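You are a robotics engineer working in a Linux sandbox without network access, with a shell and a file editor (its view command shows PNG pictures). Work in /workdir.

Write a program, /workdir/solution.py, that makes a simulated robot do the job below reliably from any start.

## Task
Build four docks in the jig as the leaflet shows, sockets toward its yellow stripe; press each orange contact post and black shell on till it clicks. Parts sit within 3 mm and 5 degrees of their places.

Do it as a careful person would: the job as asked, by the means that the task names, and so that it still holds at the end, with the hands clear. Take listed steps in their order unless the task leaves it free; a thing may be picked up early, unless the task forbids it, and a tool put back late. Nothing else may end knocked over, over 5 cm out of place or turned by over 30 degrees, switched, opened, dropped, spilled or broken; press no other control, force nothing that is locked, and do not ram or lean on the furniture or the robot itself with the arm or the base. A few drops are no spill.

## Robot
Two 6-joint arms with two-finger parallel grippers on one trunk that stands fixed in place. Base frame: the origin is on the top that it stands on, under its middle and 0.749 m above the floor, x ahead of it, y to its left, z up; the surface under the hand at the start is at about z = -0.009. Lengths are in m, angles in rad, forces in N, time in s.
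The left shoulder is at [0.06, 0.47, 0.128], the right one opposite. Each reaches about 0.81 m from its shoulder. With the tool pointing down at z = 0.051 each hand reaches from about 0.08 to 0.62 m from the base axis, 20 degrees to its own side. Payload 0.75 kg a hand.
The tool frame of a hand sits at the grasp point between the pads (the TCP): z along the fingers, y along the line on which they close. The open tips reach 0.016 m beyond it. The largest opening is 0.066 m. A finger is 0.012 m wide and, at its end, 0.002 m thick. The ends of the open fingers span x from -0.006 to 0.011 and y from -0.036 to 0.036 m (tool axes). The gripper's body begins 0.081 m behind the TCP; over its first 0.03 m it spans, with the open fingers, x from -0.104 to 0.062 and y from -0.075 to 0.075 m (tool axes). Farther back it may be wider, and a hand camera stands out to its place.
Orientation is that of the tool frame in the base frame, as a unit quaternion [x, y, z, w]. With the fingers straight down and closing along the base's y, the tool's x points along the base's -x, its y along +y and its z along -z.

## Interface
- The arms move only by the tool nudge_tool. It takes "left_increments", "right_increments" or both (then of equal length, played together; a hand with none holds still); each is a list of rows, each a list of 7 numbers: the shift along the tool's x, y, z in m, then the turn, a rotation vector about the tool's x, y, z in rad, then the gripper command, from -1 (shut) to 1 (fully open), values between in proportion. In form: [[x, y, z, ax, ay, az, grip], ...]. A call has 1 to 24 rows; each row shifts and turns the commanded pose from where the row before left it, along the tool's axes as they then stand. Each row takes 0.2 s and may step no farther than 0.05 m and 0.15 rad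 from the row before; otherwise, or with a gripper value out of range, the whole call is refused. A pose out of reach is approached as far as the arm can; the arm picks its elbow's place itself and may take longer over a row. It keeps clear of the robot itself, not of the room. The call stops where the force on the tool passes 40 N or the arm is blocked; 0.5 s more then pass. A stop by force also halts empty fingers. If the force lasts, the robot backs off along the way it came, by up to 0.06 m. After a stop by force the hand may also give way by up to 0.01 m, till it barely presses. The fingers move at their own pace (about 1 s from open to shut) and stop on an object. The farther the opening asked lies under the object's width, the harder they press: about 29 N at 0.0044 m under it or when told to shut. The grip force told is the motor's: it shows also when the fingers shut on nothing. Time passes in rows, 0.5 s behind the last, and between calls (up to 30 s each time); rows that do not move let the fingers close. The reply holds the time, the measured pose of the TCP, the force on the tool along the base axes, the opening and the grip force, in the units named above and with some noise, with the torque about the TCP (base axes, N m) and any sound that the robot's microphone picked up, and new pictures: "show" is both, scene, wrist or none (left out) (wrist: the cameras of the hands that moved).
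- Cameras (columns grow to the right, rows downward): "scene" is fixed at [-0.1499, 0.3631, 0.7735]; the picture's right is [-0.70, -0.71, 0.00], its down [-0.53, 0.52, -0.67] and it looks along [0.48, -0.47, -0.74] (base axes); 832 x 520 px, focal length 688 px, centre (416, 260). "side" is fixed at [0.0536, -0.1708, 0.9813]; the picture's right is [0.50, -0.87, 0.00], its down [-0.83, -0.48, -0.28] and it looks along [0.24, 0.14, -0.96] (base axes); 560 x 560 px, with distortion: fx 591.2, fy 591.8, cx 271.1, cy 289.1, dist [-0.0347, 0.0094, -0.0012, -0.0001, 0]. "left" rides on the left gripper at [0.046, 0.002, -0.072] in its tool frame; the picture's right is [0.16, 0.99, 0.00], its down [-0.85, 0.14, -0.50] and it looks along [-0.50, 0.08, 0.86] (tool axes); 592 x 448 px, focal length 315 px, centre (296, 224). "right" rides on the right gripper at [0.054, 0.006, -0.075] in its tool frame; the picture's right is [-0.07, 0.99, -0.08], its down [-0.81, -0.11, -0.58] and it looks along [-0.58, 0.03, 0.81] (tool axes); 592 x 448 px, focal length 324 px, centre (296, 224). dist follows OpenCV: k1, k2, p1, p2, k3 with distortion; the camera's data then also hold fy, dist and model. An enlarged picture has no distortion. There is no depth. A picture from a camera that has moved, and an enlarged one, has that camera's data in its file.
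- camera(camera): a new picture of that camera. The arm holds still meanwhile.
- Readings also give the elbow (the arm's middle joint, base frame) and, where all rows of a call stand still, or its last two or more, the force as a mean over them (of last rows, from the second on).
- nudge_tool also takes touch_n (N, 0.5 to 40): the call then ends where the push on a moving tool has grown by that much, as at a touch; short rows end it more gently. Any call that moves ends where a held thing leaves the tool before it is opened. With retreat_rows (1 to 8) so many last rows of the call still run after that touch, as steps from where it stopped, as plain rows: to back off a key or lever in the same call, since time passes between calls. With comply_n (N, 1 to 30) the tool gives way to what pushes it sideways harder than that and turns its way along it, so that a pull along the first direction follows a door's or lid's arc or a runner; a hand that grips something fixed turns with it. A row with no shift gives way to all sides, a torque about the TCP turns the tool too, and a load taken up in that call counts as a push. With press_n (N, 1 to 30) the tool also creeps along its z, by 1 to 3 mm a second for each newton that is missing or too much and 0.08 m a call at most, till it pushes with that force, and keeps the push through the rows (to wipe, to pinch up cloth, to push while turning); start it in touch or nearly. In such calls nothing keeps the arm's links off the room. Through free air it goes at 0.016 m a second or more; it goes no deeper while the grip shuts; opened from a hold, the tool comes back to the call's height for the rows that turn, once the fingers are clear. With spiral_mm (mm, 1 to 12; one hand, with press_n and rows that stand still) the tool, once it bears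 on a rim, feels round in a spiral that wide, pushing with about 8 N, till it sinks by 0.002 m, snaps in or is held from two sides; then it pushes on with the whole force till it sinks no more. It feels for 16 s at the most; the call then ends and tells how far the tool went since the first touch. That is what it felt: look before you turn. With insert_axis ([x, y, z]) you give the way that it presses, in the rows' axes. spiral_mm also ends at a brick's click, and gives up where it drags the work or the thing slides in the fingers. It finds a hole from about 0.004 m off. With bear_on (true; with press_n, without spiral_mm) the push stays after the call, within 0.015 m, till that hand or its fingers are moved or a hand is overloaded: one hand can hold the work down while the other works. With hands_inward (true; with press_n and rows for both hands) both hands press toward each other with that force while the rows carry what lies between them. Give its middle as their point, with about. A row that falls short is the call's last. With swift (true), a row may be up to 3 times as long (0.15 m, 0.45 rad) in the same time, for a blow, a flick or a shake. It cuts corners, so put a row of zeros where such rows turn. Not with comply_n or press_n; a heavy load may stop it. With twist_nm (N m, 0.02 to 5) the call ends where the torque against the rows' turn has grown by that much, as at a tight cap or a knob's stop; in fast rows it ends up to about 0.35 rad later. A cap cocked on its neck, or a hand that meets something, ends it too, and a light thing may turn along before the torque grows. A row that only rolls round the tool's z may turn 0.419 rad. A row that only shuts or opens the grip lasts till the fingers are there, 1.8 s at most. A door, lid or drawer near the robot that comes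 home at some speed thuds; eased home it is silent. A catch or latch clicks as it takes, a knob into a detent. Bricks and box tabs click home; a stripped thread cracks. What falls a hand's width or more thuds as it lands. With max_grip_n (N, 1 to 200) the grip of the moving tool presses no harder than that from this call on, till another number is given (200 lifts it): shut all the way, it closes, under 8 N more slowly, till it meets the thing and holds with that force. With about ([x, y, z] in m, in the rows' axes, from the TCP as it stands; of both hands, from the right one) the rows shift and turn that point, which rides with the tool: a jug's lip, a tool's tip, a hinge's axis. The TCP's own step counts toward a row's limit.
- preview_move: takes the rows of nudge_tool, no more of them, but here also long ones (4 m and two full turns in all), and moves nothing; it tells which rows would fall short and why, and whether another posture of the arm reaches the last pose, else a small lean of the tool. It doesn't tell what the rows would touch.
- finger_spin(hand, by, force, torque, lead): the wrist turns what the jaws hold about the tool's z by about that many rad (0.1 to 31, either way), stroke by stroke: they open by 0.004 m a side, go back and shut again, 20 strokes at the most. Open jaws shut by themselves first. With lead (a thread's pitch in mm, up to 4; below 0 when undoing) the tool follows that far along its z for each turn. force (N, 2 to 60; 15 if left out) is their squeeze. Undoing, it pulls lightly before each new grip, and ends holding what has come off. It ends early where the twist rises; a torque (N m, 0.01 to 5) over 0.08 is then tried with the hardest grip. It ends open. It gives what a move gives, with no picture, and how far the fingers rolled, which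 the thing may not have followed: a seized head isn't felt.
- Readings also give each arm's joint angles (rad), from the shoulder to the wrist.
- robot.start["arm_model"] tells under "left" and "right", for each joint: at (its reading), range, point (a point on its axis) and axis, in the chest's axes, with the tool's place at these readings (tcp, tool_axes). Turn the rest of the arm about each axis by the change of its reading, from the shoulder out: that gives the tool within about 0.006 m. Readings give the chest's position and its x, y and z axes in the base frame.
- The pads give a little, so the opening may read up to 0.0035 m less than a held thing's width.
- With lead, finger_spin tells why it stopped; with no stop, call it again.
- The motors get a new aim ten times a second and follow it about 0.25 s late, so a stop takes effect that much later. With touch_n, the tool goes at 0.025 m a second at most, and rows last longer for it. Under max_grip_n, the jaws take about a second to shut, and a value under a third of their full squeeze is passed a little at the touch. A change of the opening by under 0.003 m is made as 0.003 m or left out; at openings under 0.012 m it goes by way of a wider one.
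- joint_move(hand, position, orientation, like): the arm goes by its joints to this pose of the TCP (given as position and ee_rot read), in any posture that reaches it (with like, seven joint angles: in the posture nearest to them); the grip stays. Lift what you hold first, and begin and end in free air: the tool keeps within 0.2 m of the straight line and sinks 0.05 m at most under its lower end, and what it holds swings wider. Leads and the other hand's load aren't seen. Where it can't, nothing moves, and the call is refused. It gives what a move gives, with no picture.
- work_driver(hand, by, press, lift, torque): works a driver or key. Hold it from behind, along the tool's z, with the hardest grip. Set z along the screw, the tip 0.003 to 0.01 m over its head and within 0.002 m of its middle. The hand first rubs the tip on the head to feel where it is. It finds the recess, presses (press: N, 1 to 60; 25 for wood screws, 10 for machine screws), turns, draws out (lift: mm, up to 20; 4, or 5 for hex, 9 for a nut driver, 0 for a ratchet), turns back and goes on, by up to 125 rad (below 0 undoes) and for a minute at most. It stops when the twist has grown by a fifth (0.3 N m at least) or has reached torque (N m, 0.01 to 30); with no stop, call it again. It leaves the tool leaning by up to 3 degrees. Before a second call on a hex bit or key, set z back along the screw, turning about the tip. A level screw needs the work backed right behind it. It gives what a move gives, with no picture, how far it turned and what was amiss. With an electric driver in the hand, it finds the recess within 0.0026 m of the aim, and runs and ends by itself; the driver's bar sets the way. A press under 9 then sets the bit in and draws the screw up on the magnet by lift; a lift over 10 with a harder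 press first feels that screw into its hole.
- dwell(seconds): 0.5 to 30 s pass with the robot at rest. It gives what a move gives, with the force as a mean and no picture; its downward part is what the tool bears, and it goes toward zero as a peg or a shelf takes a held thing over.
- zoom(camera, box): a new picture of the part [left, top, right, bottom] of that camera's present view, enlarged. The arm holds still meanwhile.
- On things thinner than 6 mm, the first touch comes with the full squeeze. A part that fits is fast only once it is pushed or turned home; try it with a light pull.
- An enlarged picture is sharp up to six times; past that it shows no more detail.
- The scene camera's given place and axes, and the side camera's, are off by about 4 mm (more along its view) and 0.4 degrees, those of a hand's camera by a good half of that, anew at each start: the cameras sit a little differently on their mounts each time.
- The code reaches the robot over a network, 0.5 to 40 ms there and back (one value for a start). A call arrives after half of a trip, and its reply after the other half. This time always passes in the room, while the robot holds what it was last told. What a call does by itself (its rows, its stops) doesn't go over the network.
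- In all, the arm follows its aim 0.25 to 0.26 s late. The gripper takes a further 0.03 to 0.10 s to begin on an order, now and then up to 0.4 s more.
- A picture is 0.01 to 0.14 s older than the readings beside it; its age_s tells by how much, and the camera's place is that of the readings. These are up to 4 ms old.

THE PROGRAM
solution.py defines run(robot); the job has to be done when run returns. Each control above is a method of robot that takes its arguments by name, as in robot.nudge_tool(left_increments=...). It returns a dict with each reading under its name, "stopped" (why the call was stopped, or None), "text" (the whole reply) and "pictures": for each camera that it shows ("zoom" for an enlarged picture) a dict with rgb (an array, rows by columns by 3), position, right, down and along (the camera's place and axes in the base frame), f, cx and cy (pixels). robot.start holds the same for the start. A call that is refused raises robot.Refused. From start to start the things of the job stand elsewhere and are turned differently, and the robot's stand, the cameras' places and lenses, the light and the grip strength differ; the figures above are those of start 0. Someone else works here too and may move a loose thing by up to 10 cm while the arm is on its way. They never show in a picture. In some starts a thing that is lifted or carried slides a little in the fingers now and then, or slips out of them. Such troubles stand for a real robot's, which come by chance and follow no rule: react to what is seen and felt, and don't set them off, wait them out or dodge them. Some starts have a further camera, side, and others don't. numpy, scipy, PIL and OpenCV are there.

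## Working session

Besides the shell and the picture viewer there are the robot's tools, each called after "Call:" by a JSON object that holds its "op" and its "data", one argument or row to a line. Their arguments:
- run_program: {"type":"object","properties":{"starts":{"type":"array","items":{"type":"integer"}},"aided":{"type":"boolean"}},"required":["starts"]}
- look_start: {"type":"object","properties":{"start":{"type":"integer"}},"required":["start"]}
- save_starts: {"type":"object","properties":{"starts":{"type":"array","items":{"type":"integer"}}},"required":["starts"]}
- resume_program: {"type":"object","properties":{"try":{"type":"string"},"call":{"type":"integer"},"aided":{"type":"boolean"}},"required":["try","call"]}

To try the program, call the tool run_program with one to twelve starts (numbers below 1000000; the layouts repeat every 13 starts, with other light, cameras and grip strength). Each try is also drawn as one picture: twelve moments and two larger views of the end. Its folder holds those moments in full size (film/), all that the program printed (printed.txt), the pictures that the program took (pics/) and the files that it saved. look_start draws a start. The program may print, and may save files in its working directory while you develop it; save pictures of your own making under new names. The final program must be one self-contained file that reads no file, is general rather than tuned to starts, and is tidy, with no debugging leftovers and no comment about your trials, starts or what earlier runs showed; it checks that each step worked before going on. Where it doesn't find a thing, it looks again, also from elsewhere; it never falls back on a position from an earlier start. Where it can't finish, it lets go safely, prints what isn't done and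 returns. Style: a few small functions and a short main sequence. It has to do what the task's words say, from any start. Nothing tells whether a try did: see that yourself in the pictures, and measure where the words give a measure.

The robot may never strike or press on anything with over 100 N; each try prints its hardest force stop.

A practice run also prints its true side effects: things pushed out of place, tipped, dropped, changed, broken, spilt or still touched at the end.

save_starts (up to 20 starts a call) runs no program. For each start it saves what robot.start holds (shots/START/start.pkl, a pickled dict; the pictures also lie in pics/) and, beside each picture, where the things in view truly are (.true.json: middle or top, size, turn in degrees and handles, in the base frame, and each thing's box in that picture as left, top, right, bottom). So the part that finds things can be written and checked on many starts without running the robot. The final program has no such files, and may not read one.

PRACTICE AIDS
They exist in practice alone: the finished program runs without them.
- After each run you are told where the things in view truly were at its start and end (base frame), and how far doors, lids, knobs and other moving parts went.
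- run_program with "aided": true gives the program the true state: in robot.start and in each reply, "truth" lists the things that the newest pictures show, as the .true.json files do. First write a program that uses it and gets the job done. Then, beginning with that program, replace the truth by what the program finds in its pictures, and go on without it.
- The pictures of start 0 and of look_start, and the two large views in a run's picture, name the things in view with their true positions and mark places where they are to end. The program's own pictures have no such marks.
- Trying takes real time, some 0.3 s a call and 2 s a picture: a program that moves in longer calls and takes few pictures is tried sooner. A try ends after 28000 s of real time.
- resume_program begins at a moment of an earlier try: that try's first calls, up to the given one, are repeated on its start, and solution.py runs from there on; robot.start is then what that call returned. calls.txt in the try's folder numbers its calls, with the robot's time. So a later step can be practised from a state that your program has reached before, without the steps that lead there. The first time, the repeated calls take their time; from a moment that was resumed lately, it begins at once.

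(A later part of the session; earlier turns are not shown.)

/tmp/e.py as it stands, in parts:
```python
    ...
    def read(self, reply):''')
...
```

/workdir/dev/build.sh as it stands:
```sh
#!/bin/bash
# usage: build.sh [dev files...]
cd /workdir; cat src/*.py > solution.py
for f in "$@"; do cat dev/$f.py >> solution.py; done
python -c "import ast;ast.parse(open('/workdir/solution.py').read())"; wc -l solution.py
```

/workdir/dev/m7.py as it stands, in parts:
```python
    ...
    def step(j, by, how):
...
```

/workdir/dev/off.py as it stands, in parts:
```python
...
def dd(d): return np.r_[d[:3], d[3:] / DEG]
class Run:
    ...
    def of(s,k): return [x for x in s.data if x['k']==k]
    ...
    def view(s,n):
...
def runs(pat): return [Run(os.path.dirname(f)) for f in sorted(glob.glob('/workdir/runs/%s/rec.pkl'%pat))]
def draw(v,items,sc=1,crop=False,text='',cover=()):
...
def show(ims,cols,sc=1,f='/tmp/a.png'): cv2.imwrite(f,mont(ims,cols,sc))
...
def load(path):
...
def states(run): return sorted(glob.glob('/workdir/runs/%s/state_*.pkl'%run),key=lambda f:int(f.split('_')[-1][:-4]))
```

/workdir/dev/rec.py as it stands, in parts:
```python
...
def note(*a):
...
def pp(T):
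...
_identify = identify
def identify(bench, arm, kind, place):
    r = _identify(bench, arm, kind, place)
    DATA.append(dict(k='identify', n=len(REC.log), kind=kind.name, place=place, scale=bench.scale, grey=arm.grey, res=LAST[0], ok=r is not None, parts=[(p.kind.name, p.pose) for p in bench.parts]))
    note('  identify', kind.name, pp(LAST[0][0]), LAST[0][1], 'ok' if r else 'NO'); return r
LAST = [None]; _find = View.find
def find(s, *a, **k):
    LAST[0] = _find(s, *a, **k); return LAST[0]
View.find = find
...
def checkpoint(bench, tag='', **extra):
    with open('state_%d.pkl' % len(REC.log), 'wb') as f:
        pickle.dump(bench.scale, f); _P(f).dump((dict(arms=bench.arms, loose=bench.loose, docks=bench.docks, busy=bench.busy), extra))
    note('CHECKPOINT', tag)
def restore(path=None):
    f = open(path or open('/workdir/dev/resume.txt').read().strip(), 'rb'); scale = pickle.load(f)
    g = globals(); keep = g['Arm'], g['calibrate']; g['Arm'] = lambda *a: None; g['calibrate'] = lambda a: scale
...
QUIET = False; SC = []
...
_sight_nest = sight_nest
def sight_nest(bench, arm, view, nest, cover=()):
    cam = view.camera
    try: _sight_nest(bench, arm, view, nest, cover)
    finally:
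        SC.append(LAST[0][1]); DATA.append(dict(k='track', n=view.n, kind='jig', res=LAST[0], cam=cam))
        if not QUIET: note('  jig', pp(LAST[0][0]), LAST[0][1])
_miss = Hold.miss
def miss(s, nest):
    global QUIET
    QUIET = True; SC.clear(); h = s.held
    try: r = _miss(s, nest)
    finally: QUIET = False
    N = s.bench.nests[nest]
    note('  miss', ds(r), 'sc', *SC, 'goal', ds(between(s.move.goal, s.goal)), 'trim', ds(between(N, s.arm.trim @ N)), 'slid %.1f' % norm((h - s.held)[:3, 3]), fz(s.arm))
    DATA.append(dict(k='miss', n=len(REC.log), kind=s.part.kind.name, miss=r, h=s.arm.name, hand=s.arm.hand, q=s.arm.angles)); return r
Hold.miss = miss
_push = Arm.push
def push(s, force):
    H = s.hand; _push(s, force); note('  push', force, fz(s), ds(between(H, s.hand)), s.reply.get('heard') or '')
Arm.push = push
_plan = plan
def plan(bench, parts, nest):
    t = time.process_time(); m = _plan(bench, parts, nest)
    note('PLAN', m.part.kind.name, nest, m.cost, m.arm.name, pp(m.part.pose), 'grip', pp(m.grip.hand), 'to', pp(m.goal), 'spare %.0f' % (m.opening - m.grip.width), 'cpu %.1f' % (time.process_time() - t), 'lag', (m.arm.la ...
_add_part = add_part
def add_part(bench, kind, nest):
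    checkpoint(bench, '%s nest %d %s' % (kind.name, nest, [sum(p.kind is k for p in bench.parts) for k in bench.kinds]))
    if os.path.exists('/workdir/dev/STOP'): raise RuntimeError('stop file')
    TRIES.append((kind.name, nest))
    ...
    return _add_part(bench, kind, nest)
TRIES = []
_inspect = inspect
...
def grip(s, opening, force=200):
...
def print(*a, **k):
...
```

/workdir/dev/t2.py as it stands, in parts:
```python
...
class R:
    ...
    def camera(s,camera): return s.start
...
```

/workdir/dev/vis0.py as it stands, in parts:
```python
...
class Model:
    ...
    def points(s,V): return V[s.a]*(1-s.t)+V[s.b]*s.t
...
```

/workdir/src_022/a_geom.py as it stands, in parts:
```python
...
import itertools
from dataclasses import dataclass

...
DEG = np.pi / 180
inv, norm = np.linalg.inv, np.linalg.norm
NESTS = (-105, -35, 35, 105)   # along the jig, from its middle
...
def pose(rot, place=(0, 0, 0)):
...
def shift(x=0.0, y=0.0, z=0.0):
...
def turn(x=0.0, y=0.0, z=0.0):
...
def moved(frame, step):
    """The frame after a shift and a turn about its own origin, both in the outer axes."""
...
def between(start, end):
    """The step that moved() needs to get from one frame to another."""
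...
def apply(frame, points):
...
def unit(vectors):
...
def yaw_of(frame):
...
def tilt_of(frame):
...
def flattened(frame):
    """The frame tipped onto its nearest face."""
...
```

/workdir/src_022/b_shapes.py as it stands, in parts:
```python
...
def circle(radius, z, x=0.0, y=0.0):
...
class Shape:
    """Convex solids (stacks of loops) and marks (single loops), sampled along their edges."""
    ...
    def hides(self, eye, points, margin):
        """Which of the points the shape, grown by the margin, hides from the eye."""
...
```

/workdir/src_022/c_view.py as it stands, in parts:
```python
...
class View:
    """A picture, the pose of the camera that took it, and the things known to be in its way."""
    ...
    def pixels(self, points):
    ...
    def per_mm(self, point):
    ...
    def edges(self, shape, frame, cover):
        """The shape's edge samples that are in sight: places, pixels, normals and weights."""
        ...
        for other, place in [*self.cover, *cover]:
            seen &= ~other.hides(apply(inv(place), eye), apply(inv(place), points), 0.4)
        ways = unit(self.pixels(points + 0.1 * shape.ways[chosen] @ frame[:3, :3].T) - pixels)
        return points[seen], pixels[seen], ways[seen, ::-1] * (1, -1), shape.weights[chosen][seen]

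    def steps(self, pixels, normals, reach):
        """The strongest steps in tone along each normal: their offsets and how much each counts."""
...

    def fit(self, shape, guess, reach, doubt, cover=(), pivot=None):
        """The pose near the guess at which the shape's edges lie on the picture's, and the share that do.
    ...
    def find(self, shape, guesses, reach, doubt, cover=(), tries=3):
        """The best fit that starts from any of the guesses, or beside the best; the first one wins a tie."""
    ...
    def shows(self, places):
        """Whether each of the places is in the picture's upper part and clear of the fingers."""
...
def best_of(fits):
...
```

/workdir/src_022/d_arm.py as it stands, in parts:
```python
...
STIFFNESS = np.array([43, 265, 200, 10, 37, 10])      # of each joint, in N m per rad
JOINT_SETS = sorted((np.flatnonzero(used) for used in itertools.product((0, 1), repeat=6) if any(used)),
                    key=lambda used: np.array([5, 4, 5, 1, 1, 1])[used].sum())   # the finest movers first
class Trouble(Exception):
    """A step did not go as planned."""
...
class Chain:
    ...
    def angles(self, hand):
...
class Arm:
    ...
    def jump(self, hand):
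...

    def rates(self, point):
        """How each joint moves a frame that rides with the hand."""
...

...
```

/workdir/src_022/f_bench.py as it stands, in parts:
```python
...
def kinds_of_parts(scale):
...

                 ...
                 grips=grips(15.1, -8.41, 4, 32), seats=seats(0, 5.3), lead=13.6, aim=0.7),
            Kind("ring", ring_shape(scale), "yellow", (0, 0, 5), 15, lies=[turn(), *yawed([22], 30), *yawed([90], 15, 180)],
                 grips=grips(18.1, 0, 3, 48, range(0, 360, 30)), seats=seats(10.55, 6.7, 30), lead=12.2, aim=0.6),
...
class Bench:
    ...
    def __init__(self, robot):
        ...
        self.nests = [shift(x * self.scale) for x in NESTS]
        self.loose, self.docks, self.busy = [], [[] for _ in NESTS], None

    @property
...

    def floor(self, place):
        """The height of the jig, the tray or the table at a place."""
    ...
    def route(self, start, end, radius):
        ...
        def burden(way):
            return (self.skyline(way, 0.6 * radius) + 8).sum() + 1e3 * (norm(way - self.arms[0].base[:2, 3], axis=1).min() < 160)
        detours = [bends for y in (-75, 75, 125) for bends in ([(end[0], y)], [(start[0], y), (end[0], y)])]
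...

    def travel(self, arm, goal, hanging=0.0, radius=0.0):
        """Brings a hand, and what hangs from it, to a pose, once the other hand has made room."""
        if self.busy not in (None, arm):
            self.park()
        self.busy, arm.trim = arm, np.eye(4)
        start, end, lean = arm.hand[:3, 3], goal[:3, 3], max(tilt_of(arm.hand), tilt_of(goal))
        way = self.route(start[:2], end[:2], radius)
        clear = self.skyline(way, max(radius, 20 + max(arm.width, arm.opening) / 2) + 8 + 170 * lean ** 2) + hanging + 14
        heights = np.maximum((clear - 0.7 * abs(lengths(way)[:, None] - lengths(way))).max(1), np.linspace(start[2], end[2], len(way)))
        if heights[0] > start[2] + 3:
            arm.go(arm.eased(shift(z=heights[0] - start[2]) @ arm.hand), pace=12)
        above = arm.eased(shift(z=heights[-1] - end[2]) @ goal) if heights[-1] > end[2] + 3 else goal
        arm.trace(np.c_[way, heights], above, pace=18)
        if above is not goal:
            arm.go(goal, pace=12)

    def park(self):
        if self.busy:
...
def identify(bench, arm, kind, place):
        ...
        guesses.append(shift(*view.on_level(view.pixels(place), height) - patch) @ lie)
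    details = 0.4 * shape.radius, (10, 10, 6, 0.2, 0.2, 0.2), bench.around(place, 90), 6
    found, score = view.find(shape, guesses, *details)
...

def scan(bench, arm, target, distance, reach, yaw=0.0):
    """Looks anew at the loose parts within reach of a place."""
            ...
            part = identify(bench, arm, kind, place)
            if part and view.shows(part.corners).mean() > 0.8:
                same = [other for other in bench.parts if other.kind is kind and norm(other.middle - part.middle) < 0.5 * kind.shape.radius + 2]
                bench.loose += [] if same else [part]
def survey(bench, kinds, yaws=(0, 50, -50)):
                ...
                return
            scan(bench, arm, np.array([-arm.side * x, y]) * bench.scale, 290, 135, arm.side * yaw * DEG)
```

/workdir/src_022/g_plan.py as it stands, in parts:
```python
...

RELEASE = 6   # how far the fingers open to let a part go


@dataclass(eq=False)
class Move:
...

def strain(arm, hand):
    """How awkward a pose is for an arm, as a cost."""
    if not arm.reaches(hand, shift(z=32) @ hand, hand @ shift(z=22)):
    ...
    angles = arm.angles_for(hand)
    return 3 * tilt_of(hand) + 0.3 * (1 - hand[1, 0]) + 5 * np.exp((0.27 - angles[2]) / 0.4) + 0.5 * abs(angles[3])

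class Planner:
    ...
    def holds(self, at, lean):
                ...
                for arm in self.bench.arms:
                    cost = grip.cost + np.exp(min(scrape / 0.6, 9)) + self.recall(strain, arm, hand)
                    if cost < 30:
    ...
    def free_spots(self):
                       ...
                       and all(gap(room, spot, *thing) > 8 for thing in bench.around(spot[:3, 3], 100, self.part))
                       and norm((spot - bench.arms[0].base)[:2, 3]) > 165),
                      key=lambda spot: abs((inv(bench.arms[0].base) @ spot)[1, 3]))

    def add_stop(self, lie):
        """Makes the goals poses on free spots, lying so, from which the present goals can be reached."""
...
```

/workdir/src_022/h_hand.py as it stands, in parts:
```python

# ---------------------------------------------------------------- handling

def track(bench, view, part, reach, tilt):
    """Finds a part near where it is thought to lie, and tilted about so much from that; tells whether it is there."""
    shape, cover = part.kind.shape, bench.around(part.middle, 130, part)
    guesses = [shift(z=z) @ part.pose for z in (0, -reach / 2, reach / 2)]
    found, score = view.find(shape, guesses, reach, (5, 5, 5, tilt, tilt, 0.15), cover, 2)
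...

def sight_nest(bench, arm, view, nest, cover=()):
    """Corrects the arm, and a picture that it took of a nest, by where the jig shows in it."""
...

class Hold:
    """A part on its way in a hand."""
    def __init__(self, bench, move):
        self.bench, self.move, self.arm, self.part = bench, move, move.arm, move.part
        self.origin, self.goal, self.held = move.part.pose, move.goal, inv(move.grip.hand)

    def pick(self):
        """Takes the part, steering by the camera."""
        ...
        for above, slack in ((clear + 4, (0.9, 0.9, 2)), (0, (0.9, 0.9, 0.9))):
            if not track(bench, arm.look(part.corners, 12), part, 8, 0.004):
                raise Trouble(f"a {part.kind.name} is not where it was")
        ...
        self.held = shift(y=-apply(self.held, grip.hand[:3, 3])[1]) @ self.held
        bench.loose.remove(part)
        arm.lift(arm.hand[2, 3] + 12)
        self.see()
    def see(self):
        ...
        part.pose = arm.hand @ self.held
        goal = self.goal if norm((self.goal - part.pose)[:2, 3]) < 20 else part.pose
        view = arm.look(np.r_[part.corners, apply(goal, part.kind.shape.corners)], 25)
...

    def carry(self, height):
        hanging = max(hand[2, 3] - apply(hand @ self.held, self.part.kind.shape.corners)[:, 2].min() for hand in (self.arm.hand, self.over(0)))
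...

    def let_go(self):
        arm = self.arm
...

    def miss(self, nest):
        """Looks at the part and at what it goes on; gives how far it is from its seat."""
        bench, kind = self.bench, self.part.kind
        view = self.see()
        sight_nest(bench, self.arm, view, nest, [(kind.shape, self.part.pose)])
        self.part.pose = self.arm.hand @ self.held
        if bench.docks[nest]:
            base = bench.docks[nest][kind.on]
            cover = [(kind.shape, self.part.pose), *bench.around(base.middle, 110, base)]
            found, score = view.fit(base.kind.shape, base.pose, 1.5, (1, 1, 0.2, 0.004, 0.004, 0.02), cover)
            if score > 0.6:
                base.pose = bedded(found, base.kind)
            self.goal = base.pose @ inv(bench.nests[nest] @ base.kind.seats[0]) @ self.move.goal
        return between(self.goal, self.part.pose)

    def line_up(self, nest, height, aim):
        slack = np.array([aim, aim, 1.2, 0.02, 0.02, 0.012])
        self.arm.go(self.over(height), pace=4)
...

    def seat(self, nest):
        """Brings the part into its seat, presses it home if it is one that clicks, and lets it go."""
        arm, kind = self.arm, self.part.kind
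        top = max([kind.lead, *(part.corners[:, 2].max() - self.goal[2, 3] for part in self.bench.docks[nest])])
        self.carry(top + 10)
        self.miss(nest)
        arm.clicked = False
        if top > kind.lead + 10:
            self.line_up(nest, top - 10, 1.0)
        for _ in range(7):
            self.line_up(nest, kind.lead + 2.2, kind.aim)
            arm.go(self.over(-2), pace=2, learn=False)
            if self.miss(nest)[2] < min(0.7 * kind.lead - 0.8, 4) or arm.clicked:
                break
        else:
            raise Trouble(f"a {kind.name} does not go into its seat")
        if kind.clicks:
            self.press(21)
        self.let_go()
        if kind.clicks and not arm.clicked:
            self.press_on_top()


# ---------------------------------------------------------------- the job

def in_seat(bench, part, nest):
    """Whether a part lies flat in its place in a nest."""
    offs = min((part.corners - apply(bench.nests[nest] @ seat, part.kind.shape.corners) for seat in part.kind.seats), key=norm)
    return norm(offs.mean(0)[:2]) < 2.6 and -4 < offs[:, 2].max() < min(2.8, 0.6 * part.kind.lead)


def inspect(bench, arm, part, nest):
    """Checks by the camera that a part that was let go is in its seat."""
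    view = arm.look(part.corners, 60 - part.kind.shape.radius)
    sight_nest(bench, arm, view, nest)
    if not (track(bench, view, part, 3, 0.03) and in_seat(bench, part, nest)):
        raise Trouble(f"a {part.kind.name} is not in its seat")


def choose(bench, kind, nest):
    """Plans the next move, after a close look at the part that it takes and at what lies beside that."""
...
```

```bash
cd /workdir/dev; cat > ed.py <<'E'
def _p(f): return '/workdir/'+(f if '/' in f else 'src/'+f+'.py')
def sub(f,a,b):
    f=_p(f);s=open(f).read();assert a in s,a;open(f,'w').write(s.replace(a,b))
def cut(f,a,b,new):
    f=_p(f);s=open(f).read();i=s.index(a);j=s.index(b,i+1) if b else len(s);open(f,'w').write(s[:i]+new+s[j:])
E
python e.py && python w3.py '022_*' | cut -c1-17,39-
```

```text
board held    61 new [0.83 0.87 0.93 0.96] decoy [0.32 0.42 0.49]
board id      45 new [0.9  0.93 0.96 0.98] decoy [0.27 0.32 0.36]
board idNO     1 new [0.56 0.56 0.56 0.56] decoy [0.28 0.28 0.28]
board track   45 new [0.85 0.89 0.92 0.98] decoy [0.28 0.43 0.51]
jig track    130 new [0.43 0.65 0.8  0.99] decoy [0.26 0.33 0.41]
plate held    77 new [0.79 0.82 0.9  0.96] decoy [0.38 0.51 0.54]
plate id      41 new [0.84 0.85 0.94 0.99] decoy [0.41 0.52 0.54]
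plate idNO     7 new [0.31 0.31 0.39 0.74] decoy [0.28 0.4  0.42]
plate track   36 new [0.84 0.89 0.95 0.98] decoy [0.33 0.43 0.44]
post held     84 new [0.52 0.8  0.9  1.  ] decoy [0.39 0.49 0.54]
post id       83 new [0.8  0.91 0.97 1.  ] decoy [0.29 0.4  0.59]
post track    55 new [0.84 0.94 0.98 1.  ] decoy [0.3  0.36 0.43]
ring held     70 new [0.5  0.69 0.88 0.98] decoy [0.32 0.42 0.49]
ring id       75 new [0.73 0.82 0.97 1.  ] decoy [0.22 0.36 0.43]
ring track    48 new [0.48 0.56 0.84 1.  ] decoy [0.23 0.48 0.51]
shell held   109 new [0.75 0.79 0.91 0.99] decoy [0.4  0.48 0.52]
shell id      36 new [0.86 0.87 0.95 0.99] decoy [0.35 0.42 0.44]
shell track   23 new [0.85 0.87 0.94 0.98] decoy [0.33 0.38 0.44]
```

```bash
cd /workdir/dev; cat > e.py <<'E'
from ed import *
cut('c_view','''        ways = unit(self.pixels(points + 0.1''','''    def steps''','''        ways = (self.pixels(points + 0.1 * shape.ways[chosen] @ frame[:3, :3].T) - pixels)[seen] / 0.1
        weights = shape.weights[chosen][seen] * norm(ways, axis=1) / self.per_mm(apply(frame, shape.middle))
        return points[seen], pixels[seen], unit(ways[:, ::-1]) * (1, -1), weights

''')
cut('f_bench','''    details = 0.4 * shape.radius''','''def scan''','''    cover = bench.around(place, 90)
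    fits = [view.find(shape, guesses, 0.4 * shape.radius, (10, 10, 6, 0.01, 0.01, 0.2), cover, 6)]
    if 0.35 < fits[0][1] < 0.94:
        patch = apply(fits[0][0], kind.patch)
        tilts = [turn(*lean * DEG * spun[:3, 0]) for spun in yawed((), 45) for lean in (12, 25, 40)]
        guesses = [shift(*patch) @ tilt @ turn(z=yaw * DEG) @ shift(*-patch) @ fits[0][0] for tilt in [turn(), *tilts] for yaw in (0, -8, 8, 180)]
        fits.append(view.find(shape, guesses, 0.4 * shape.radius, (10, 10, 6, 0.2, 0.2, 0.2), cover, 6))
    evidence = [(score - 0.5) * view.edges(shape, found, ())[3].sum() for found, score in fits]
    found, score = fits[int(evidence[-1] > 1.12 * abs(evidence[0]))]
    sure = score > 0.86 - 0.14 * view.shows(apply(found, shape.corners)).mean()
    return Part(kind, grounded(bench, shape, found, view.camera[:3, 3])) if sure else None


''')
sub('f_bench','''            if part and view.shows(part.corners).mean() > 0.8:
''','''            if part:
''')
sub('f_bench','lies=[turn(), *yawed([22], 30), *yawed([90], 15, 180)]','lies=[turn(), *yawed([90], 15, 180)]')
E
python e.py; cat > w4.py <<'E'
from off import *
import warnings;warnings.simplefilter('ignore')
from multiprocessing import Pool
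def job(r):
    r=Run(r);b=load(states(r.dir.split('/')[-1])[0]);K={k.name:k for k in b.kinds};out=[];F=[]
    _f=View.find
    def f(s,*a,**k): F.append(_f(s,*a,**k));return F[-1]
    View.find=f
    for d in r.of('identify'):
        v=r.view(d['n']);b.docks=[[]];b.loose=[Part(K[k],T) for k,T in d['parts']];F.clear()
        class A: look=lambda *a:v
        t=time.process_time();p=identify(b,A,K[d['kind']],d['place']);t=time.process_time()-t
        tl=lambda T:norm(between(T,flattened(T)))/DEG
        out.append((r.name,d['n'],d['kind'],d['ok'],p is not None,tl(d['res'][0]),tl(p.pose) if p else -1,d['res'][1],[round(x[1],2) for x in F],t,norm(p.middle-apply(d['res'][0],p.kind.shape.middle)) if p else 0,p and p.pose))
    View.find=_f
    return out
cv2.setNumThreads(1)
R=sum(Pool(2).map(job,sorted(glob.glob('/workdir/runs/'+sys.argv[1]))),[]);pickle.dump(R,open('/tmp/w4.pkl','wb'))
for o in R:
    if o[3]!=o[4] or (o[4] and (o[6]>1 or (o[5]>5 and o[2]!='ring') or max(o[8])<.82)): print('%s %d %s ok %d>%d tilt %.0f>%.0f %.2f>%s t%.1f d%.1f'%(*o[:8],' '.join(map(str,o[8])),*o[9:11]))
print(len(R),np.mean([o[9] for o in R]),'rings untilted',sum(o[2]=='ring' and o[5]>5 and o[6]<1 for o in R))
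E
time OMP_NUM_THREADS=1 python w4.py '022_*'
```

```text
022/10 82 plate ok 1>1 tilt 4>3 0.94>0.94 0.93 t0.9 d2.1
022/10 140 plate ok 1>1 tilt 4>3 0.95>0.94 t0.6 d3.1
022/10 505 post ok 1>1 tilt 6>0 0.94>1.0 t0.2 d4.4
022/10 1113 shell ok 1>1 tilt 8>8 0.99>0.89 0.99 t1.7 d0.2
022/10 1118 shell ok 1>1 tilt 7>7 0.97>0.9 0.95 t1.8 d0.0
022/10 1160 plate ok 1>1 tilt 3>3 0.98>0.97 t0.4 d1.7
022/11 310 post ok 1>1 tilt 5>0 0.89>0.94 t0.2 d1.0
022/11 417 shell ok 1>1 tilt 0>0 0.84>0.8 0.8 t0.6 d0.4
022/4 86 plate ok 1>1 tilt 7>0 0.99>1.0 t0.4 d5.2
022/4 157 post ok 1>1 tilt 6>0 0.97>0.98 t0.2 d0.9
022/4 275 ring ok 1>1 tilt 1>0 1.00>0.8 0.8 t0.3 d0.5
022/4 278 ring ok 1>1 tilt 1>0 1.00>0.81 0.81 t0.3 d0.3
022/4 1005 post ok 1>1 tilt 6>0 0.98>0.9 0.99 t0.4 d0.1
022/4 1022 post ok 1>1 tilt 6>0 0.99>0.9 0.99 t0.5 d0.1
022/4 1025 post ok 1>1 tilt 6>0 0.99>0.89 0.99 t0.5 d0.0
022/6 99 shell ok 1>0 tilt 39>-1 0.80>0.43 0.62 t0.4 d0.0
022/6 101 post ok 1>1 tilt 8>0 0.93>0.95 t0.2 d3.9
022/6 110 shell ok 1>1 tilt 3>3 0.99>0.99 t0.3 d0.1
022/6 172 post ok 1>1 tilt 8>8 0.92>0.87 0.92 t0.5 d0.5
022/7 74 ring ok 1>1 tilt 34>21 1.00>0.6 0.81 t0.2 d5.7
022/7 102 ring ok 1>1 tilt 30>30 0.97>0.56 0.99 t0.2 d0.6
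022/7 785 ring ok 1>0 tilt 28>-1 0.99>0.53 0.53 t0.3 d0.0
022/7 1022 ring ok 1>1 tilt 28>28 0.99>0.59 0.99 t0.2 d0.7
022/7 1060 post ok 1>1 tilt 10>0 0.95>0.96 t0.3 d4.1
022/8 116 post ok 1>1 tilt 7>0 0.96>0.94 t0.3 d2.4
022/9 219 ring ok 1>1 tilt 2>0 1.00>0.79 0.78 t0.3 d1.1
022/9 447 ring ok 1>1 tilt 2>0 1.00>0.81 0.81 t0.4 d0.8
574 0.37885780408885034 rings untilted 46
real	2m2.069s
user	3m44.440s
sys	0m0.649s
```

```bash
cd /workdir/dev; cat > w5.py <<'E'
from off import *
R={(o[0],o[1]):o for o in pickle.load(open('/tmp/w4.pkl','rb'))};ims=[]
for a in sys.argv[1:]:
    run,n=a.split(':');n=int(n);r=runs(run.replace('/','_start'))[0];K={k.name:k.shape for k in kinds_of_parts(r.scale)};d=[d for d in r.of('identify') if d['n']==n][0];o=R[run,n]
    v=r.view(n);a1=draw(v,[(K[d['kind']],d['res'][0])],.6,text=a)
    if o[-1] is not None:
        for x,y in (v.edges(K[d['kind']],o[-1],())[1]+.5)*.6-.5: cv2.circle(a1,(int(x*16),int(y*16)),8,(0,255,255),-1,cv2.LINE_AA,4)
    ims.append(a1)
show(ims,3)
E
python w5.py 022/6:99 022/7:785 022/7:74 022/4:275 022/11:417 022/6:172
```

```text
(no output)
```

View /tmp/a.png

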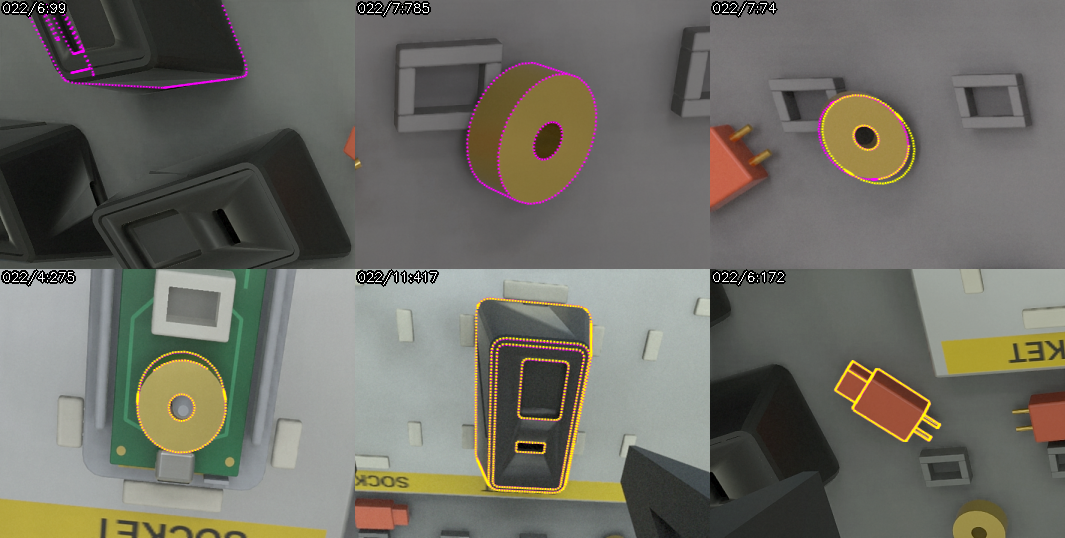

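```bash
cd /workdir/dev; cat > e.py <<'E'
from ed import *
sub('c_view','''            seen &= ~other.hides(apply(inv(place), eye), apply(inv(place), points), 0.4)''','''            seen &= ~other.hides(apply(inv(place), eye), apply(inv(place), points + 2 * unit(eye - points)), 0.4)''')
cut('f_bench','''        patch = apply(fits[0][0], kind.patch)''','''    evidence =''','''        starts = [moved(fits[0][0] @ shift(*kind.patch), np.r_[0, 0, 0, 0, 0, yaw * DEG]) for yaw in (0, -8, 8, 180)]
        tilts = [np.r_[0, 0, 0, lean * DEG * spun[:3, 0]] for spun in yawed((), 45) for lean in (12, 25, 40)]
        guesses = [moved(start, tilt) @ inv(shift(*kind.patch))
                   for start in [*starts, guesses[0] @ shift(*kind.patch)] for tilt in [np.zeros(6), *tilts]]
        fits.append(view.find(shape, guesses, 0.4 * shape.radius, (10, 10, 6, 0.2, 0.2, 0.2), cover, 12))
''')
cut('h_hand','def track(','def sight_nest','''def track(bench, view, part, reach, tilt, yaws=(0,)):
    """Finds a part near where it is thought to lie, and tilted about so much from that; tells whether it is there."""
    guesses = [moved(part.pose, np.r_[0, 0, z, 0, 0, yaw * DEG]) for yaw in yaws for z in (0, -3.5, 3.5)]
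    found, score = view.find(part.kind.shape, guesses, reach, (5, 5, 5, tilt, tilt, 0.15), bench.around(part.middle, 130, part), 2)
    if score > 0.68:
        part.pose = found
    return score > 0.68


def track_held(bench, view, part, hand):
    """Finds a part in the fingers, where it mostly stays put, or else slides along them or swings; tells whether it is there."""
    shape, cover = part.kind.shape, bench.around(part.middle, 130, part)

    def fitted(slide, swing):
        guess = hand @ turn(y=swing * DEG) @ shift(z=slide) @ inv(hand) @ part.pose
        found, score = view.fit(shape, guess, 1.2, (0.04, 0.5, 2, 0.005, 0.02, 0.02), cover, hand)
        return found, score - 0.03 * bool(slide) - 0.05 * bool(swing)
    best = fitted(0, 0)
    if best[1] < 0.9:
        best = best_of(itertools.starmap(fitted, itertools.product((0, -3, -6, 3), (0, -10, 10, -20, 20))))
    if best[1] < 0.72:
        found, score = view.find(shape, [part.pose, best[0]], 6, (3, 3, 3, 0.1, 0.1, 0.1), cover, 2)
        best = best_of([best, (found, score - 0.07)])
    part.pose = best[0]
    return best[1] > 0.6


''')
E
python e.py; cat > w6.py <<'E'
from off import *
import warnings;warnings.simplefilter('ignore')
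from multiprocessing import Pool
class B:
    def around(s,*a): return s.c
def job(r):
    r=Run(r);K={k.name:k for k in kinds_of_parts(r.scale)};held=None;out=[];F=[];_f=View.fit
    def f(s,*a,**k): F.append(_f(s,*a,**k));return F[-1]
    View.fit=f
    for d in r.of('track'):
        if d['kind']=='jig': continue
        if d['args'][1] is None: held=None;continue
        x=r.views[d['n']];v=r.view(d['n']);b=B();b.c=[(K[k].shape,T) for k,T in d['parts']];k=K[d['kind']];first=held is None
        if first: held=inv(x['hand'])@d['guess']
        F.clear();p=Part(k,x['hand']@held);ok=track_held(b,v,p,x['hand']);new=inv(x['hand'])@p.pose;sc=[s for T,s in F if T is p.pose][0]
        out.append((r.name,d['n'],k.name,first,ok,sc,F[0][1],dd(between(np.eye(4),new@inv(held))),dd(between(np.eye(4),inv(x['hand'])@d['res'][0]@inv(d['guess'])@x['hand'])),p.pose));held=new
    View.fit=_f;return out
cv2.setNumThreads(1)
R=sum(Pool(2).map(job,sorted(glob.glob('/workdir/runs/'+sys.argv[1]))),[]);pickle.dump(R,open('/tmp/w6.pkl','wb'))
for o in R:
    if not o[4] or o[5]<.74 or norm(o[7][3:5])>4 or abs(o[7][0])>1: print('%s:%d %s first%d ok%d %.2f (stay %.2f)'%o[:7],o[7].round(1))
print(len(R),'old swings',sum(norm(o[8][3:5])>4 for o in R),'new',sum(norm(o[7][3:5])>4 for o in R))
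for k in('plate','board','ring','post','shell'): print(k,np.percentile([o[5] for o in R if o[2]==k],(0,5,50)))
E
export OMP_NUM_THREADS=1; python w4.py '022_start[479]' | tail -12; python w6.py '022_*'
```

```text
022/4 86 plate ok 1>1 tilt 7>0 0.99>1.0 t0.4 d5.2
022/4 157 post ok 1>1 tilt 6>0 0.97>0.98 t0.2 d0.9
022/4 1005 post ok 1>1 tilt 6>0 0.98>0.9 0.99 t0.5 d0.1
022/4 1022 post ok 1>1 tilt 6>0 0.99>0.9 0.99 t0.5 d0.1
022/4 1025 post ok 1>1 tilt 6>0 0.99>0.89 0.99 t0.5 d0.0
022/7 74 ring ok 1>1 tilt 34>22 1.00>0.6 1.0 t0.2 d3.0
022/7 102 ring ok 1>1 tilt 30>30 0.97>0.56 0.99 t0.3 d0.6
022/7 785 ring ok 1>1 tilt 28>28 0.99>0.53 0.99 t0.4 d0.2
022/7 1022 ring ok 1>1 tilt 28>28 0.99>0.59 0.99 t0.2 d0.7
022/7 1060 post ok 1>1 tilt 10>0 0.95>0.96 t0.3 d4.1
210 0.39257025269999984 rings untilted 15
022/10:320 shell first1 ok1 0.84 (stay 0.70) [ 2.7 -0.6 -2.8  0.1 -1.1 -0.2]
022/10:1269 ring first1 ok1 0.87 (stay 0.66) [ 1.2  0.2 -2.6  1.1 13.5  1.9]
022/11:282 post first1 ok1 0.80 (stay 0.41) [2.2 0.1 3.7 0.6 1.  1.1]
022/11:434 shell first0 ok1 0.72 (stay 0.72) [ 0.   0.   0.1  0.  -0.   0. ]
022/11:566 ring first0 ok1 0.71 (stay 0.71) [-0.  -0.   0.1 -0.  -0.4  0.1]
022/11:1199 shell first1 ok1 0.69 (stay 0.58) [ 0.2  0.  -2.2 -0.2 -1.5 -0.1]
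022/11:1206 shell first0 ok1 0.77 (stay 0.67) [ 1.2  0.1 -0.1  0.3  0.8 -0.1]
022/11:1208 shell first0 ok1 0.83 (stay 0.67) [-1.3 -0.1  2.3  0.   0.4 -0. ]
022/4:221 board first0 ok1 0.94 (stay 0.66) [  1.1  -0.   -0.7  -0.  -14.3   0.1]
022/4:399 plate first1 ok1 0.88 (stay 0.56) [ 1.1  1.5  1.5 -3.9 -0.3  0.8]
022/4:525 board first0 ok1 0.84 (stay 0.56) [  0.1  -0.1   1.7  -0.3 -11.6  -0.3]
022/4:676 plate first1 ok1 0.88 (stay 0.66) [-1.1 -1.2  0.1  4.4  0.2 -0.2]
022/4:848 shell first1 ok1 0.82 (stay 0.62) [ 1.6 -0.6 -4.2 -0.1 -1.4  0.3]
022/4:866 shell first0 ok1 0.90 (stay 0.82) [-0.1 -0.  -0.8  0.  -7.8 -0.1]
022/4:1138 shell first1 ok1 0.81 (stay 0.59) [ 1.4 -0.3 -0.3 -3.  -0.1 -0.7]
022/4:1155 shell first0 ok1 0.89 (stay 0.63) [-0.3  1.   0.4  2.8 -4.9 -0.4]
022/7:384 plate first1 ok1 0.87 (stay 0.64) [-0.8 -1.3  1.8  4.6  0.5  0.2]
022/9:943 ring first1 ok1 0.87 (stay 0.63) [ 0.6 -0.3 -2.  -4.1 10.7 -0.9]
801 old swings 25 new 8
plate [0.75 0.8  0.88]
board [0.79 0.86 0.92]
ring [0.71 0.79 0.87]
post [0.76 0.83 0.9 ]
shell [0.69 0.77 0.88]
```

```bash
cd /workdir/dev; cat > e.py <<'E'
from ed import *
sub('a_geom','from dataclasses import dataclass','from dataclasses import dataclass, replace')
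# arm
sub('d_arm','''JOINT_SETS = sorted(''','''RELEASE = 6                                           # how far the fingers open to let a part go
JOINT_SETS = sorted(''')
sub('g_plan','''RELEASE = 6   # how far the fingers open to let a part go


''','')
sub('d_arm','''    def rates(self, point):''','''    def withdraw(self):
        """Frees the fingers and lifts them clear."""
        self.grip(min(66, max(self.opening, self.width + RELEASE * self.holding)))
        self.lift(max(60, self.hand[2, 3] + 10))
        self.jump(self.chain.hand(self.angles))

    def rates(self, point):''')
# bench
sub('f_bench','''        self.loose, self.docks, self.busy = [], [[] for _ in NESTS], None
''','''        self.loose, self.docks = [], [[] for _ in NESTS]
        self.busy = None   # the arm that is out
        self.tried = []    # the arms and poses used since the last part went in
''')
sub('f_bench','''    def floor(self, place):''','''    def forget(self, part):
        self.loose = [other for other in self.loose if other is not part]

    def from_pole(self, places):
        return places[..., :2] - self.arms[0].base[:2, 3]

    def floor(self, place):''')
sub('f_bench','norm(way - self.arms[0].base[:2, 3], axis=1).min() < 160','norm(self.from_pole(way), axis=1).min() < 160')
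cut('f_bench','''    def travel(self''','''        start, end, lean''','''    def travel(self, arm, goal, hanging=0.0, radius=0.0):
        """Brings a hand, and what hangs from it, to a pose; the other hand makes room, and turns are made away from the pole."""
        if self.busy not in (None, arm):
            self.park()
        self.busy, arm.trim = arm, np.eye(4)
        for hand in (arm.hand, goal) * (norm(between(arm.hand, goal)[3:]) > 0.5).item():
            out = self.from_pole(hand[:3, 3])
            if norm(out) < 180:
                place = hand[:2, 3] + unit(out) * (205 - norm(out))
                self.hop(arm, arm.eased(shift(*place, 60 + hanging) @ turn(z=yaw_of(hand))), hanging, radius)
        self.hop(arm, goal, hanging, radius)

    def hop(self, arm, goal, hanging, radius):
        """Moves a hand to a pose, just high enough to clear what is in between."""
''')
sub('f_bench','''    def park(self):''','''    def attempt(self, step, *details):
        """Runs a step and tells whether it went well; if not, says why and frees the hand."""
        try:
            step(self, *details)
            return True
        except Trouble as trouble:
            print(f"Setback: {trouble}.")
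        with contextlib.suppress(Trouble):
            if self.busy:
                self.busy.withdraw()
        return False

    def park(self):''')
sub('f_bench','''            scan(bench, arm, np.array([-arm.side * x, y]) * bench.scale, 290, 135, arm.side * yaw * DEG)''','''            bench.attempt(scan, arm, np.array([-arm.side * x, y]) * bench.scale, 290, 135, arm.side * yaw * DEG)''')
# planner
sub('g_plan','''def strain(arm, hand):
    """How awkward a pose is for an arm, as a cost."""''','''def strain(bench, arm, hand):
    """How awkward a pose is for an arm, as a cost, which grows each time that it has been used in vain."""''')
sub('g_plan','''    return 3 * tilt_of(hand) + 0.3 * (1 - hand[1, 0]) + 5 * np.exp((0.27 - angles[2]) / 0.4) + 0.5 * abs(angles[3])''','''    used = sum(other is arm and norm(between(earlier, hand) / np.repeat((25, 0.4), 3)) < 1 for other, earlier in bench.tried)
    return 3 * tilt_of(hand) + 0.3 * (1 - hand[1, 0]) + 5 * np.exp((0.27 - angles[2]) / 0.4) + 0.5 * abs(angles[3]) + used ** 2 / 2''')
sub('g_plan','self.recall(strain, arm, hand)','self.recall(strain, self.bench, arm, hand)')
sub('g_plan','norm((spot - bench.arms[0].base)[:2, 3]) > 165','norm(bench.from_pole(spot[:3, 3])) > 165')
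cut('g_plan','''    def add_stop(self''','''def plan(''','''    def stops(self, lie):
        """Poses on free spots in which the part lies so."""
        shape = self.part.kind.shape
        lie = shift(*-np.r_[apply(lie, shape.middle)[:2], apply(lie, shape.corners)[:, 2].min()]) @ lie
        return [spot @ spun @ lie for spot in self.free_spots()[:6] for spun in yawed((), 45 if tilt_of(self.part.pose) > 0.7 else 180)]

    def add_stop(self, lie):
        """Makes the goals those stops from which the present goals can be reached."""
        self.set_goals([(stop, move.cost + 3) for stop in self.stops(lie) if (move := self.move_from(stop, 25))], 52 * DEG)


def plan_aside(bench, part, nest):
    """A move that takes a part out of a nest."""
    planner = Planner(bench, part, nest)
    planner.set_goals([(stop, 0.0) for stop in planner.stops(flattened(part.pose))], 52 * DEG)
    if move := planner.move_from(part.pose, 50):
        return move
    raise Trouble(f"a {part.kind.name} can't be taken out of nest {nest + 1}")


''')
# handling
cut('h_hand','def sight_nest','class Hold','''def sight_nest(bench, arm, view, nest, cover=()):
    """Corrects the arm, and a picture that it took of a nest, by where the jig shows in it."""
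    cover = [*cover, *bench.around(bench.nests[nest][:3, 3], 120)]
    site, score = view.find(bench.jig, [shift(z=z) for z in (0, -3, 3)], 6, (5, 5, 5, 0.004, 0.004, 0.02), cover, 2)
    if score < 0.52:
        raise Trouble("the jig is not where it was")
    arm.trim, view.camera = inv(site) @ arm.trim, inv(site) @ view.camera
    view.cover = [(shape, inv(site) @ place) for shape, place in view.cover]


def refit(bench, view, part, cover=()):
    """The pose of a dock's part in a picture, and its score, which is under GONE if the part has left."""
    return view.fit(part.kind.shape, part.pose, 1.5, (1, 1, 0.2, 0.004, 0.004, 0.02), [*cover, *bench.around(part.middle, 110, part)])


def bedded(frame, kind):
    """A part's pose, made level and set at the height of its seat."""
    return shift(*frame[:2, 3], kind.seats[0][2, 3]) @ turn(z=yaw_of(frame))


def in_seat(bench, part, nest):
    """Whether a part lies flat in its place in a nest."""
    offs = min((part.corners - apply(bench.nests[nest] @ seat, part.kind.shape.corners) for seat in part.kind.seats), key=norm)
    return (norm(offs.mean(0)[:2]) < 2.6 and norm(offs[:, :2], axis=1).max() < 4.5
            and -4 < offs[:, 2].max() < min(2.8, 0.6 * part.kind.lead))


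''')
sub('h_hand','''# ---------------------------------------------------------------- handling

''','''# ---------------------------------------------------------------- handling

GONE = 0.44


''')
sub('h_hand','''self.held = move.part.pose, move.goal, inv(move.grip.hand)
''','''self.held = move.part.pose, move.goal, inv(move.grip.hand)
        self.drift = np.zeros(2)   # how the part strayed when it was last lowered
''')
sub('h_hand','''part, 8, 0.004):''','''part, 8, 0.004 + 0.3 * norm(between(part.pose, flattened(part.pose)))):''')
sub('h_hand','''        bench.loose.remove(part)
        arm.lift''','''        bench.forget(part)
        arm.lift''')
sub('h_hand','[:2, 3]) < 20 else part.pose','[:2, 3]) < 60 else part.pose')
cut('h_hand','    def carry(self','    def let_go','''    def carry(self, height, aside=0.0):
        shape, goal = self.part.kind.shape, shift(x=aside) @ self.over(height)
        hanging = max(hand[2, 3] - apply(hand @ self.held, shape.corners)[:, 2].min() for hand in (self.arm.hand, goal))
        self.bench.travel(self.arm, self.arm.eased(goal), hanging, shape.radius)

''')
cut('h_hand','    def miss(self','    def line_up','''    def miss(self, nest):
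        """Looks at the part and at the dock that it goes on; gives how far it is from its seat."""
        bench, kind, dock = self.bench, self.part.kind, self.bench.docks[nest]
        view = self.see()
        sight_nest(bench, self.arm, view, nest, [(kind.shape, self.part.pose)])
        self.part.pose = self.arm.hand @ self.held
        for other in dock:
            found, score = refit(bench, view, other, [(kind.shape, self.part.pose)])
            if score < GONE:
                raise Trouble(f"the {other.kind.name} in nest {nest + 1} has moved")
            if score > 0.6:
                other.pose = bedded(found, other.kind)
        play = dock[kind.on].pose @ inv(bench.nests[nest] @ dock[kind.on].kind.seats[0]) if dock else np.eye(4)
        self.goal = shift(*-self.drift) @ play @ self.move.goal
        return between(self.goal, self.part.pose)

''')
cut('h_hand','    def seat(self',None,'''    def seat(self, nest):
        """Brings the part into its seat, presses it home if it is one that clicks, and lets it go."""
        arm, kind = self.arm, self.part.kind
        top = max([kind.lead, *(part.corners[:, 2].max() - self.goal[2, 3] for part in self.bench.docks[nest])])
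        covers = kind is self.bench.kinds[-1]
        if covers:   # a last look at what it will hide
            self.carry(top + 20, np.copysign(48, (self.origin - self.goal)[0, 3]))
            self.miss(nest)
        self.carry(top + 10)
        self.miss(nest)
        if covers:
            self.line_up(nest, top - 10, 1.0)
        for _ in range(7):
            self.line_up(nest, kind.lead + 2.2, kind.aim)
            arm.go(self.over(-2), pace=2, learn=False)
            miss = self.miss(nest)
            if miss[2] < min(0.7 * kind.lead - 0.8, 3.2) or arm.clicked:
                break
            self.drift = np.clip(0.5 * miss[:2], -0.6, 0.6)
        else:
            raise Trouble(f"a {kind.name} does not go into its seat")
        if kind.clicks:
            self.press(21)
        self.let_go()
        if kind.clicks and not arm.clicked:
            self.press_on_top()
        self.part.pose = self.goal

    def carry_out(self, nest):
        """Makes the move. If that fails, what is still held is put back, unless it has clicked home."""
        arm = self.arm
        arm.clicked = False
        try:
            self.pick()
            if in_seat(self.bench, Part(self.part.kind, self.goal), nest):
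                self.seat(nest)
            else:
                self.set_down()
        except Trouble:
            if arm.clicked:
                self.part.pose = self.goal
                return arm.withdraw()
            if arm.holding:
                self.goal = self.origin
                with contextlib.suppress(Trouble):
                    self.set_down()
            self.bench.forget(self.part)
            raise


# ---------------------------------------------------------------- the job

def inspect(bench, arm, part, nest):
    """Checks by the camera that a part that was let go is in its seat."""
    view = arm.look(part.corners, 60 - part.kind.shape.radius)
    sight_nest(bench, arm, view, nest)
    if not (track(bench, view, part, 3, 0.03) and in_seat(bench, part, nest)):
        bench.forget(part)
        raise Trouble(f"a {part.kind.name} is not in its seat")


def choose(bench, kind, nest):
    """Plans the next move, after a close look at the part that it takes and at what lies beside that."""
    for look_closely in (True, False):
        if not any(part.kind is kind for part in bench.loose):
            survey(bench, [kind])
        parts = [part for part in bench.loose if part.kind is kind]
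        if not parts:
            raise Trouble(f"no {kind.name} was found")
        move = plan(bench, [part for part in parts if bench.floor(part.middle) == 0] or parts, nest)
        if look_closely:
            scan(bench, move.arm, move.part.middle, 200, 35 + kind.shape.radius, (0, 0, 0.6, -0.6)[len(bench.tried) // 2 % 4])
    return move


def add_part(bench, kind, nest):
    """One move toward having a part of this kind in a nest."""
    move = choose(bench, kind, nest)
    arm, part = move.arm, move.part
    bench.tried += [(arm, place @ move.grip.hand) for place in (part.pose, move.goal)]
    if in_seat(bench, part, nest) and not kind.clicks:
        bench.travel(arm, arm.facing(part.middle, 160))
    else:
        Hold(bench, move).carry_out(nest)
        if not in_seat(bench, Part(kind, move.goal), nest):
            return
    if not kind.clicks:
        inspect(bench, arm, part, nest)
    bench.forget(part)
    bench.docks[nest].append(Part(kind, bedded(part.pose, kind)))
    bench.tried = []


def plainest(dock):
    """The part of a dock that shows best from above."""
    return max(dock, key=lambda part: part.kind.breadth)


def review(bench, nest):
    """Looks anew at where a dock is, at which parts it still has and at what lies near it."""
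    arm, dock, middle = bench.busy or bench.arms[nest // 2], bench.docks[nest], bench.nests[nest][:3, 3]
    if dock:
        arm.opening = 66
        bench.travel(arm, arm.facing(middle, 200))
        view, top = arm.look([middle], 60), plainest(dock)
        sight_nest(bench, arm, view, nest)
        places = [inv(top.pose) @ part.pose for part in dock]
        there = track(bench, view, top, 25, 0.03, sorted(range(-40, 41, 5), key=abs))
        base = bedded(top.pose, top.kind) if in_seat(bench, top, nest) else top.pose
        for part, place in zip(dock, places):
            part.pose = base @ place
        kept = [part for part in dock if part.kind.clicks or refit(bench, view, part)[1] > GONE]
        dock[:] = kept if there and kept[:2] == dock[:2] else []
    scan(bench, arm, middle, 215, 90)


def straighten(bench, nest):
    """Puts a dock that has come out of its nest back into it, as one piece."""
    dock, top = bench.docks[nest], plainest(bench.docks[nest])
    places = {part: inv(dock[0].pose) @ part.pose for part in dock}
    outer = top if top.kind.clicks else dock[0]
    whole = Part(replace(dock[0].kind, name="dock", grips=[replace(grip, hand=places[outer] @ grip.hand) for grip in outer.kind.grips],
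                         shape=Shape([apply(places[part], piece) for part in dock for piece in part.kind.shape.pieces])), dock[0].pose)
    bench.docks[nest] = []
    bench.loose.append(whole)
    try:
        Hold(bench, plan(bench, [whole], nest)).carry_out(nest)
    finally:
        bench.forget(whole)
        bench.docks[nest] = [Part(part.kind, whole.pose @ place) for part, place in places.items()]


def askew(bench, nest):
    return bool(bench.docks[nest]) and not in_seat(bench, plainest(bench.docks[nest]), nest)


def lacking(bench, nest):
    return [kind for kind in bench.kinds if all(part.kind is not kind for part in bench.docks[nest])]


def advance(bench, nest):
    """The next move for a nest: clears it of a stray part, straightens its dock, or adds to that."""
    wanted = None if askew(bench, nest) else lacking(bench, nest)[0]
    strays = [part for part in bench.loose if part.kind is not wanted
              and (abs(part.corners - bench.nests[nest][:3, 3])[:, :2] < (23, 33)).all(1).any()]
    if strays:
        Hold(bench, plan_aside(bench, max(strays, key=lambda part: part.middle[2]), nest)).carry_out(nest)
    elif wanted:
        add_part(bench, wanted, nest)
    else:
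        straighten(bench, nest)


def look_again(bench, nest):
    """After a setback, looks at the dock, at where the hand was, and for the part that it was after."""
    arm = bench.busy or bench.arms[0]
    place = arm.hand[:3, 3]
    review(bench, nest)
    scan(bench, arm, place, 250, 120)
    survey(bench, lacking(bench, nest)[:1], (0,))


def build_dock(bench, nest):
    setbacks = 0
    for _ in range(30):
        if setbacks < 10 and (lacking(bench, nest) or askew(bench, nest)) and not bench.attempt(advance, nest):
            setbacks += 1
            bench.attempt(look_again, nest)


def report(bench):
    for nest in range(len(NESTS)):
        faults = [f"lacks its {kind.name}" for kind in lacking(bench, nest)] + ["is out of place"] * askew(bench, nest)
        print(f"Dock {nest + 1} {', '.join(faults) or 'is done'}.")


def run(robot):
    try:
        bench = Bench(robot)
    except Trouble as trouble:
        print(f"No dock is built: {trouble}.")
        return
    survey(bench, bench.kinds, (0,))
    work(bench)


def work(bench):
    for nest in [0, *sorted((1, 2, 3), key=lambda nest: -abs((inv(bench.arms[0].base) @ bench.nests[nest])[1, 3]))]:
        build_dock(bench, nest)
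    for nest in range(len(NESTS)):
        bench.attempt(review, nest)
        build_dock(bench, nest)
    bench.attempt(Bench.park)
    report(bench)
''')
# dev
cut('dev/rec.py','_add_part = add_part','TRIES = []','''_advance = advance
def advance(bench, nest):
    name = (lacking(bench, nest) or bench.kinds)[0].name
    checkpoint(bench, '%s nest %d %s' % (name, nest, [sum(p.kind is k for p in bench.parts) for k in bench.kinds]))
    if os.path.exists('/workdir/dev/STOP'): raise RuntimeError('stop file')
    TRIES.append((name, nest))
    if TRIES.count(TRIES[-1]) > 9: raise RuntimeError('too many tries')
    return _advance(bench, nest)
_refit = refit
def refit(bench, view, part, cover=()):
    r = _refit(bench, view, part, cover); SC.append(r[1])
    DATA.append(dict(k='refit', n=view.n, kind=part.kind.name, res=r, cam=view.camera, guess=part.pose))
    if not QUIET: note('  refit', part.kind.name, pp(r[0]), r[1])
    return r
_plan_aside = plan_aside
def plan_aside(bench, part, nest):
    m = _plan_aside(bench, part, nest); note('ASIDE', m.part.kind.name, m.cost, m.arm.name, pp(m.part.pose), 'to', pp(m.goal)); return m
import warnings; warnings.filterwarnings('ignore', 'Gimbal')
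''')
sub('dev/rec.py','busy=bench.busy)','busy=bench.busy, tried=bench.tried)')
sub('dev/rec.py',"""    DATA.append(dict(k='identify',""","""    if r: LAST[0] = min(FINDS, key=lambda f: norm(between(f[0], r.pose)[3:]) + (norm(f[0][:2, 3] - r.pose[:2, 3]) > 12))
    DATA.append(dict(k='identify',""")
sub('dev/rec.py',"""    r = _identify(""","""    FINDS.clear(); r = _identify(""")
sub('dev/rec.py',"""    LAST[0] = _find(s, *a, **k); return LAST[0]""","""    LAST[0] = _find(s, *a, **k); FINDS[:] = FINDS[-1:] + LAST; return LAST[0]
FINDS = []""")
E
python e.py && echo /workdir/runs/022_start9/state_1121.pkl > resume.txt && ./build.sh rec mr
```

```text
1670 solution.py
```

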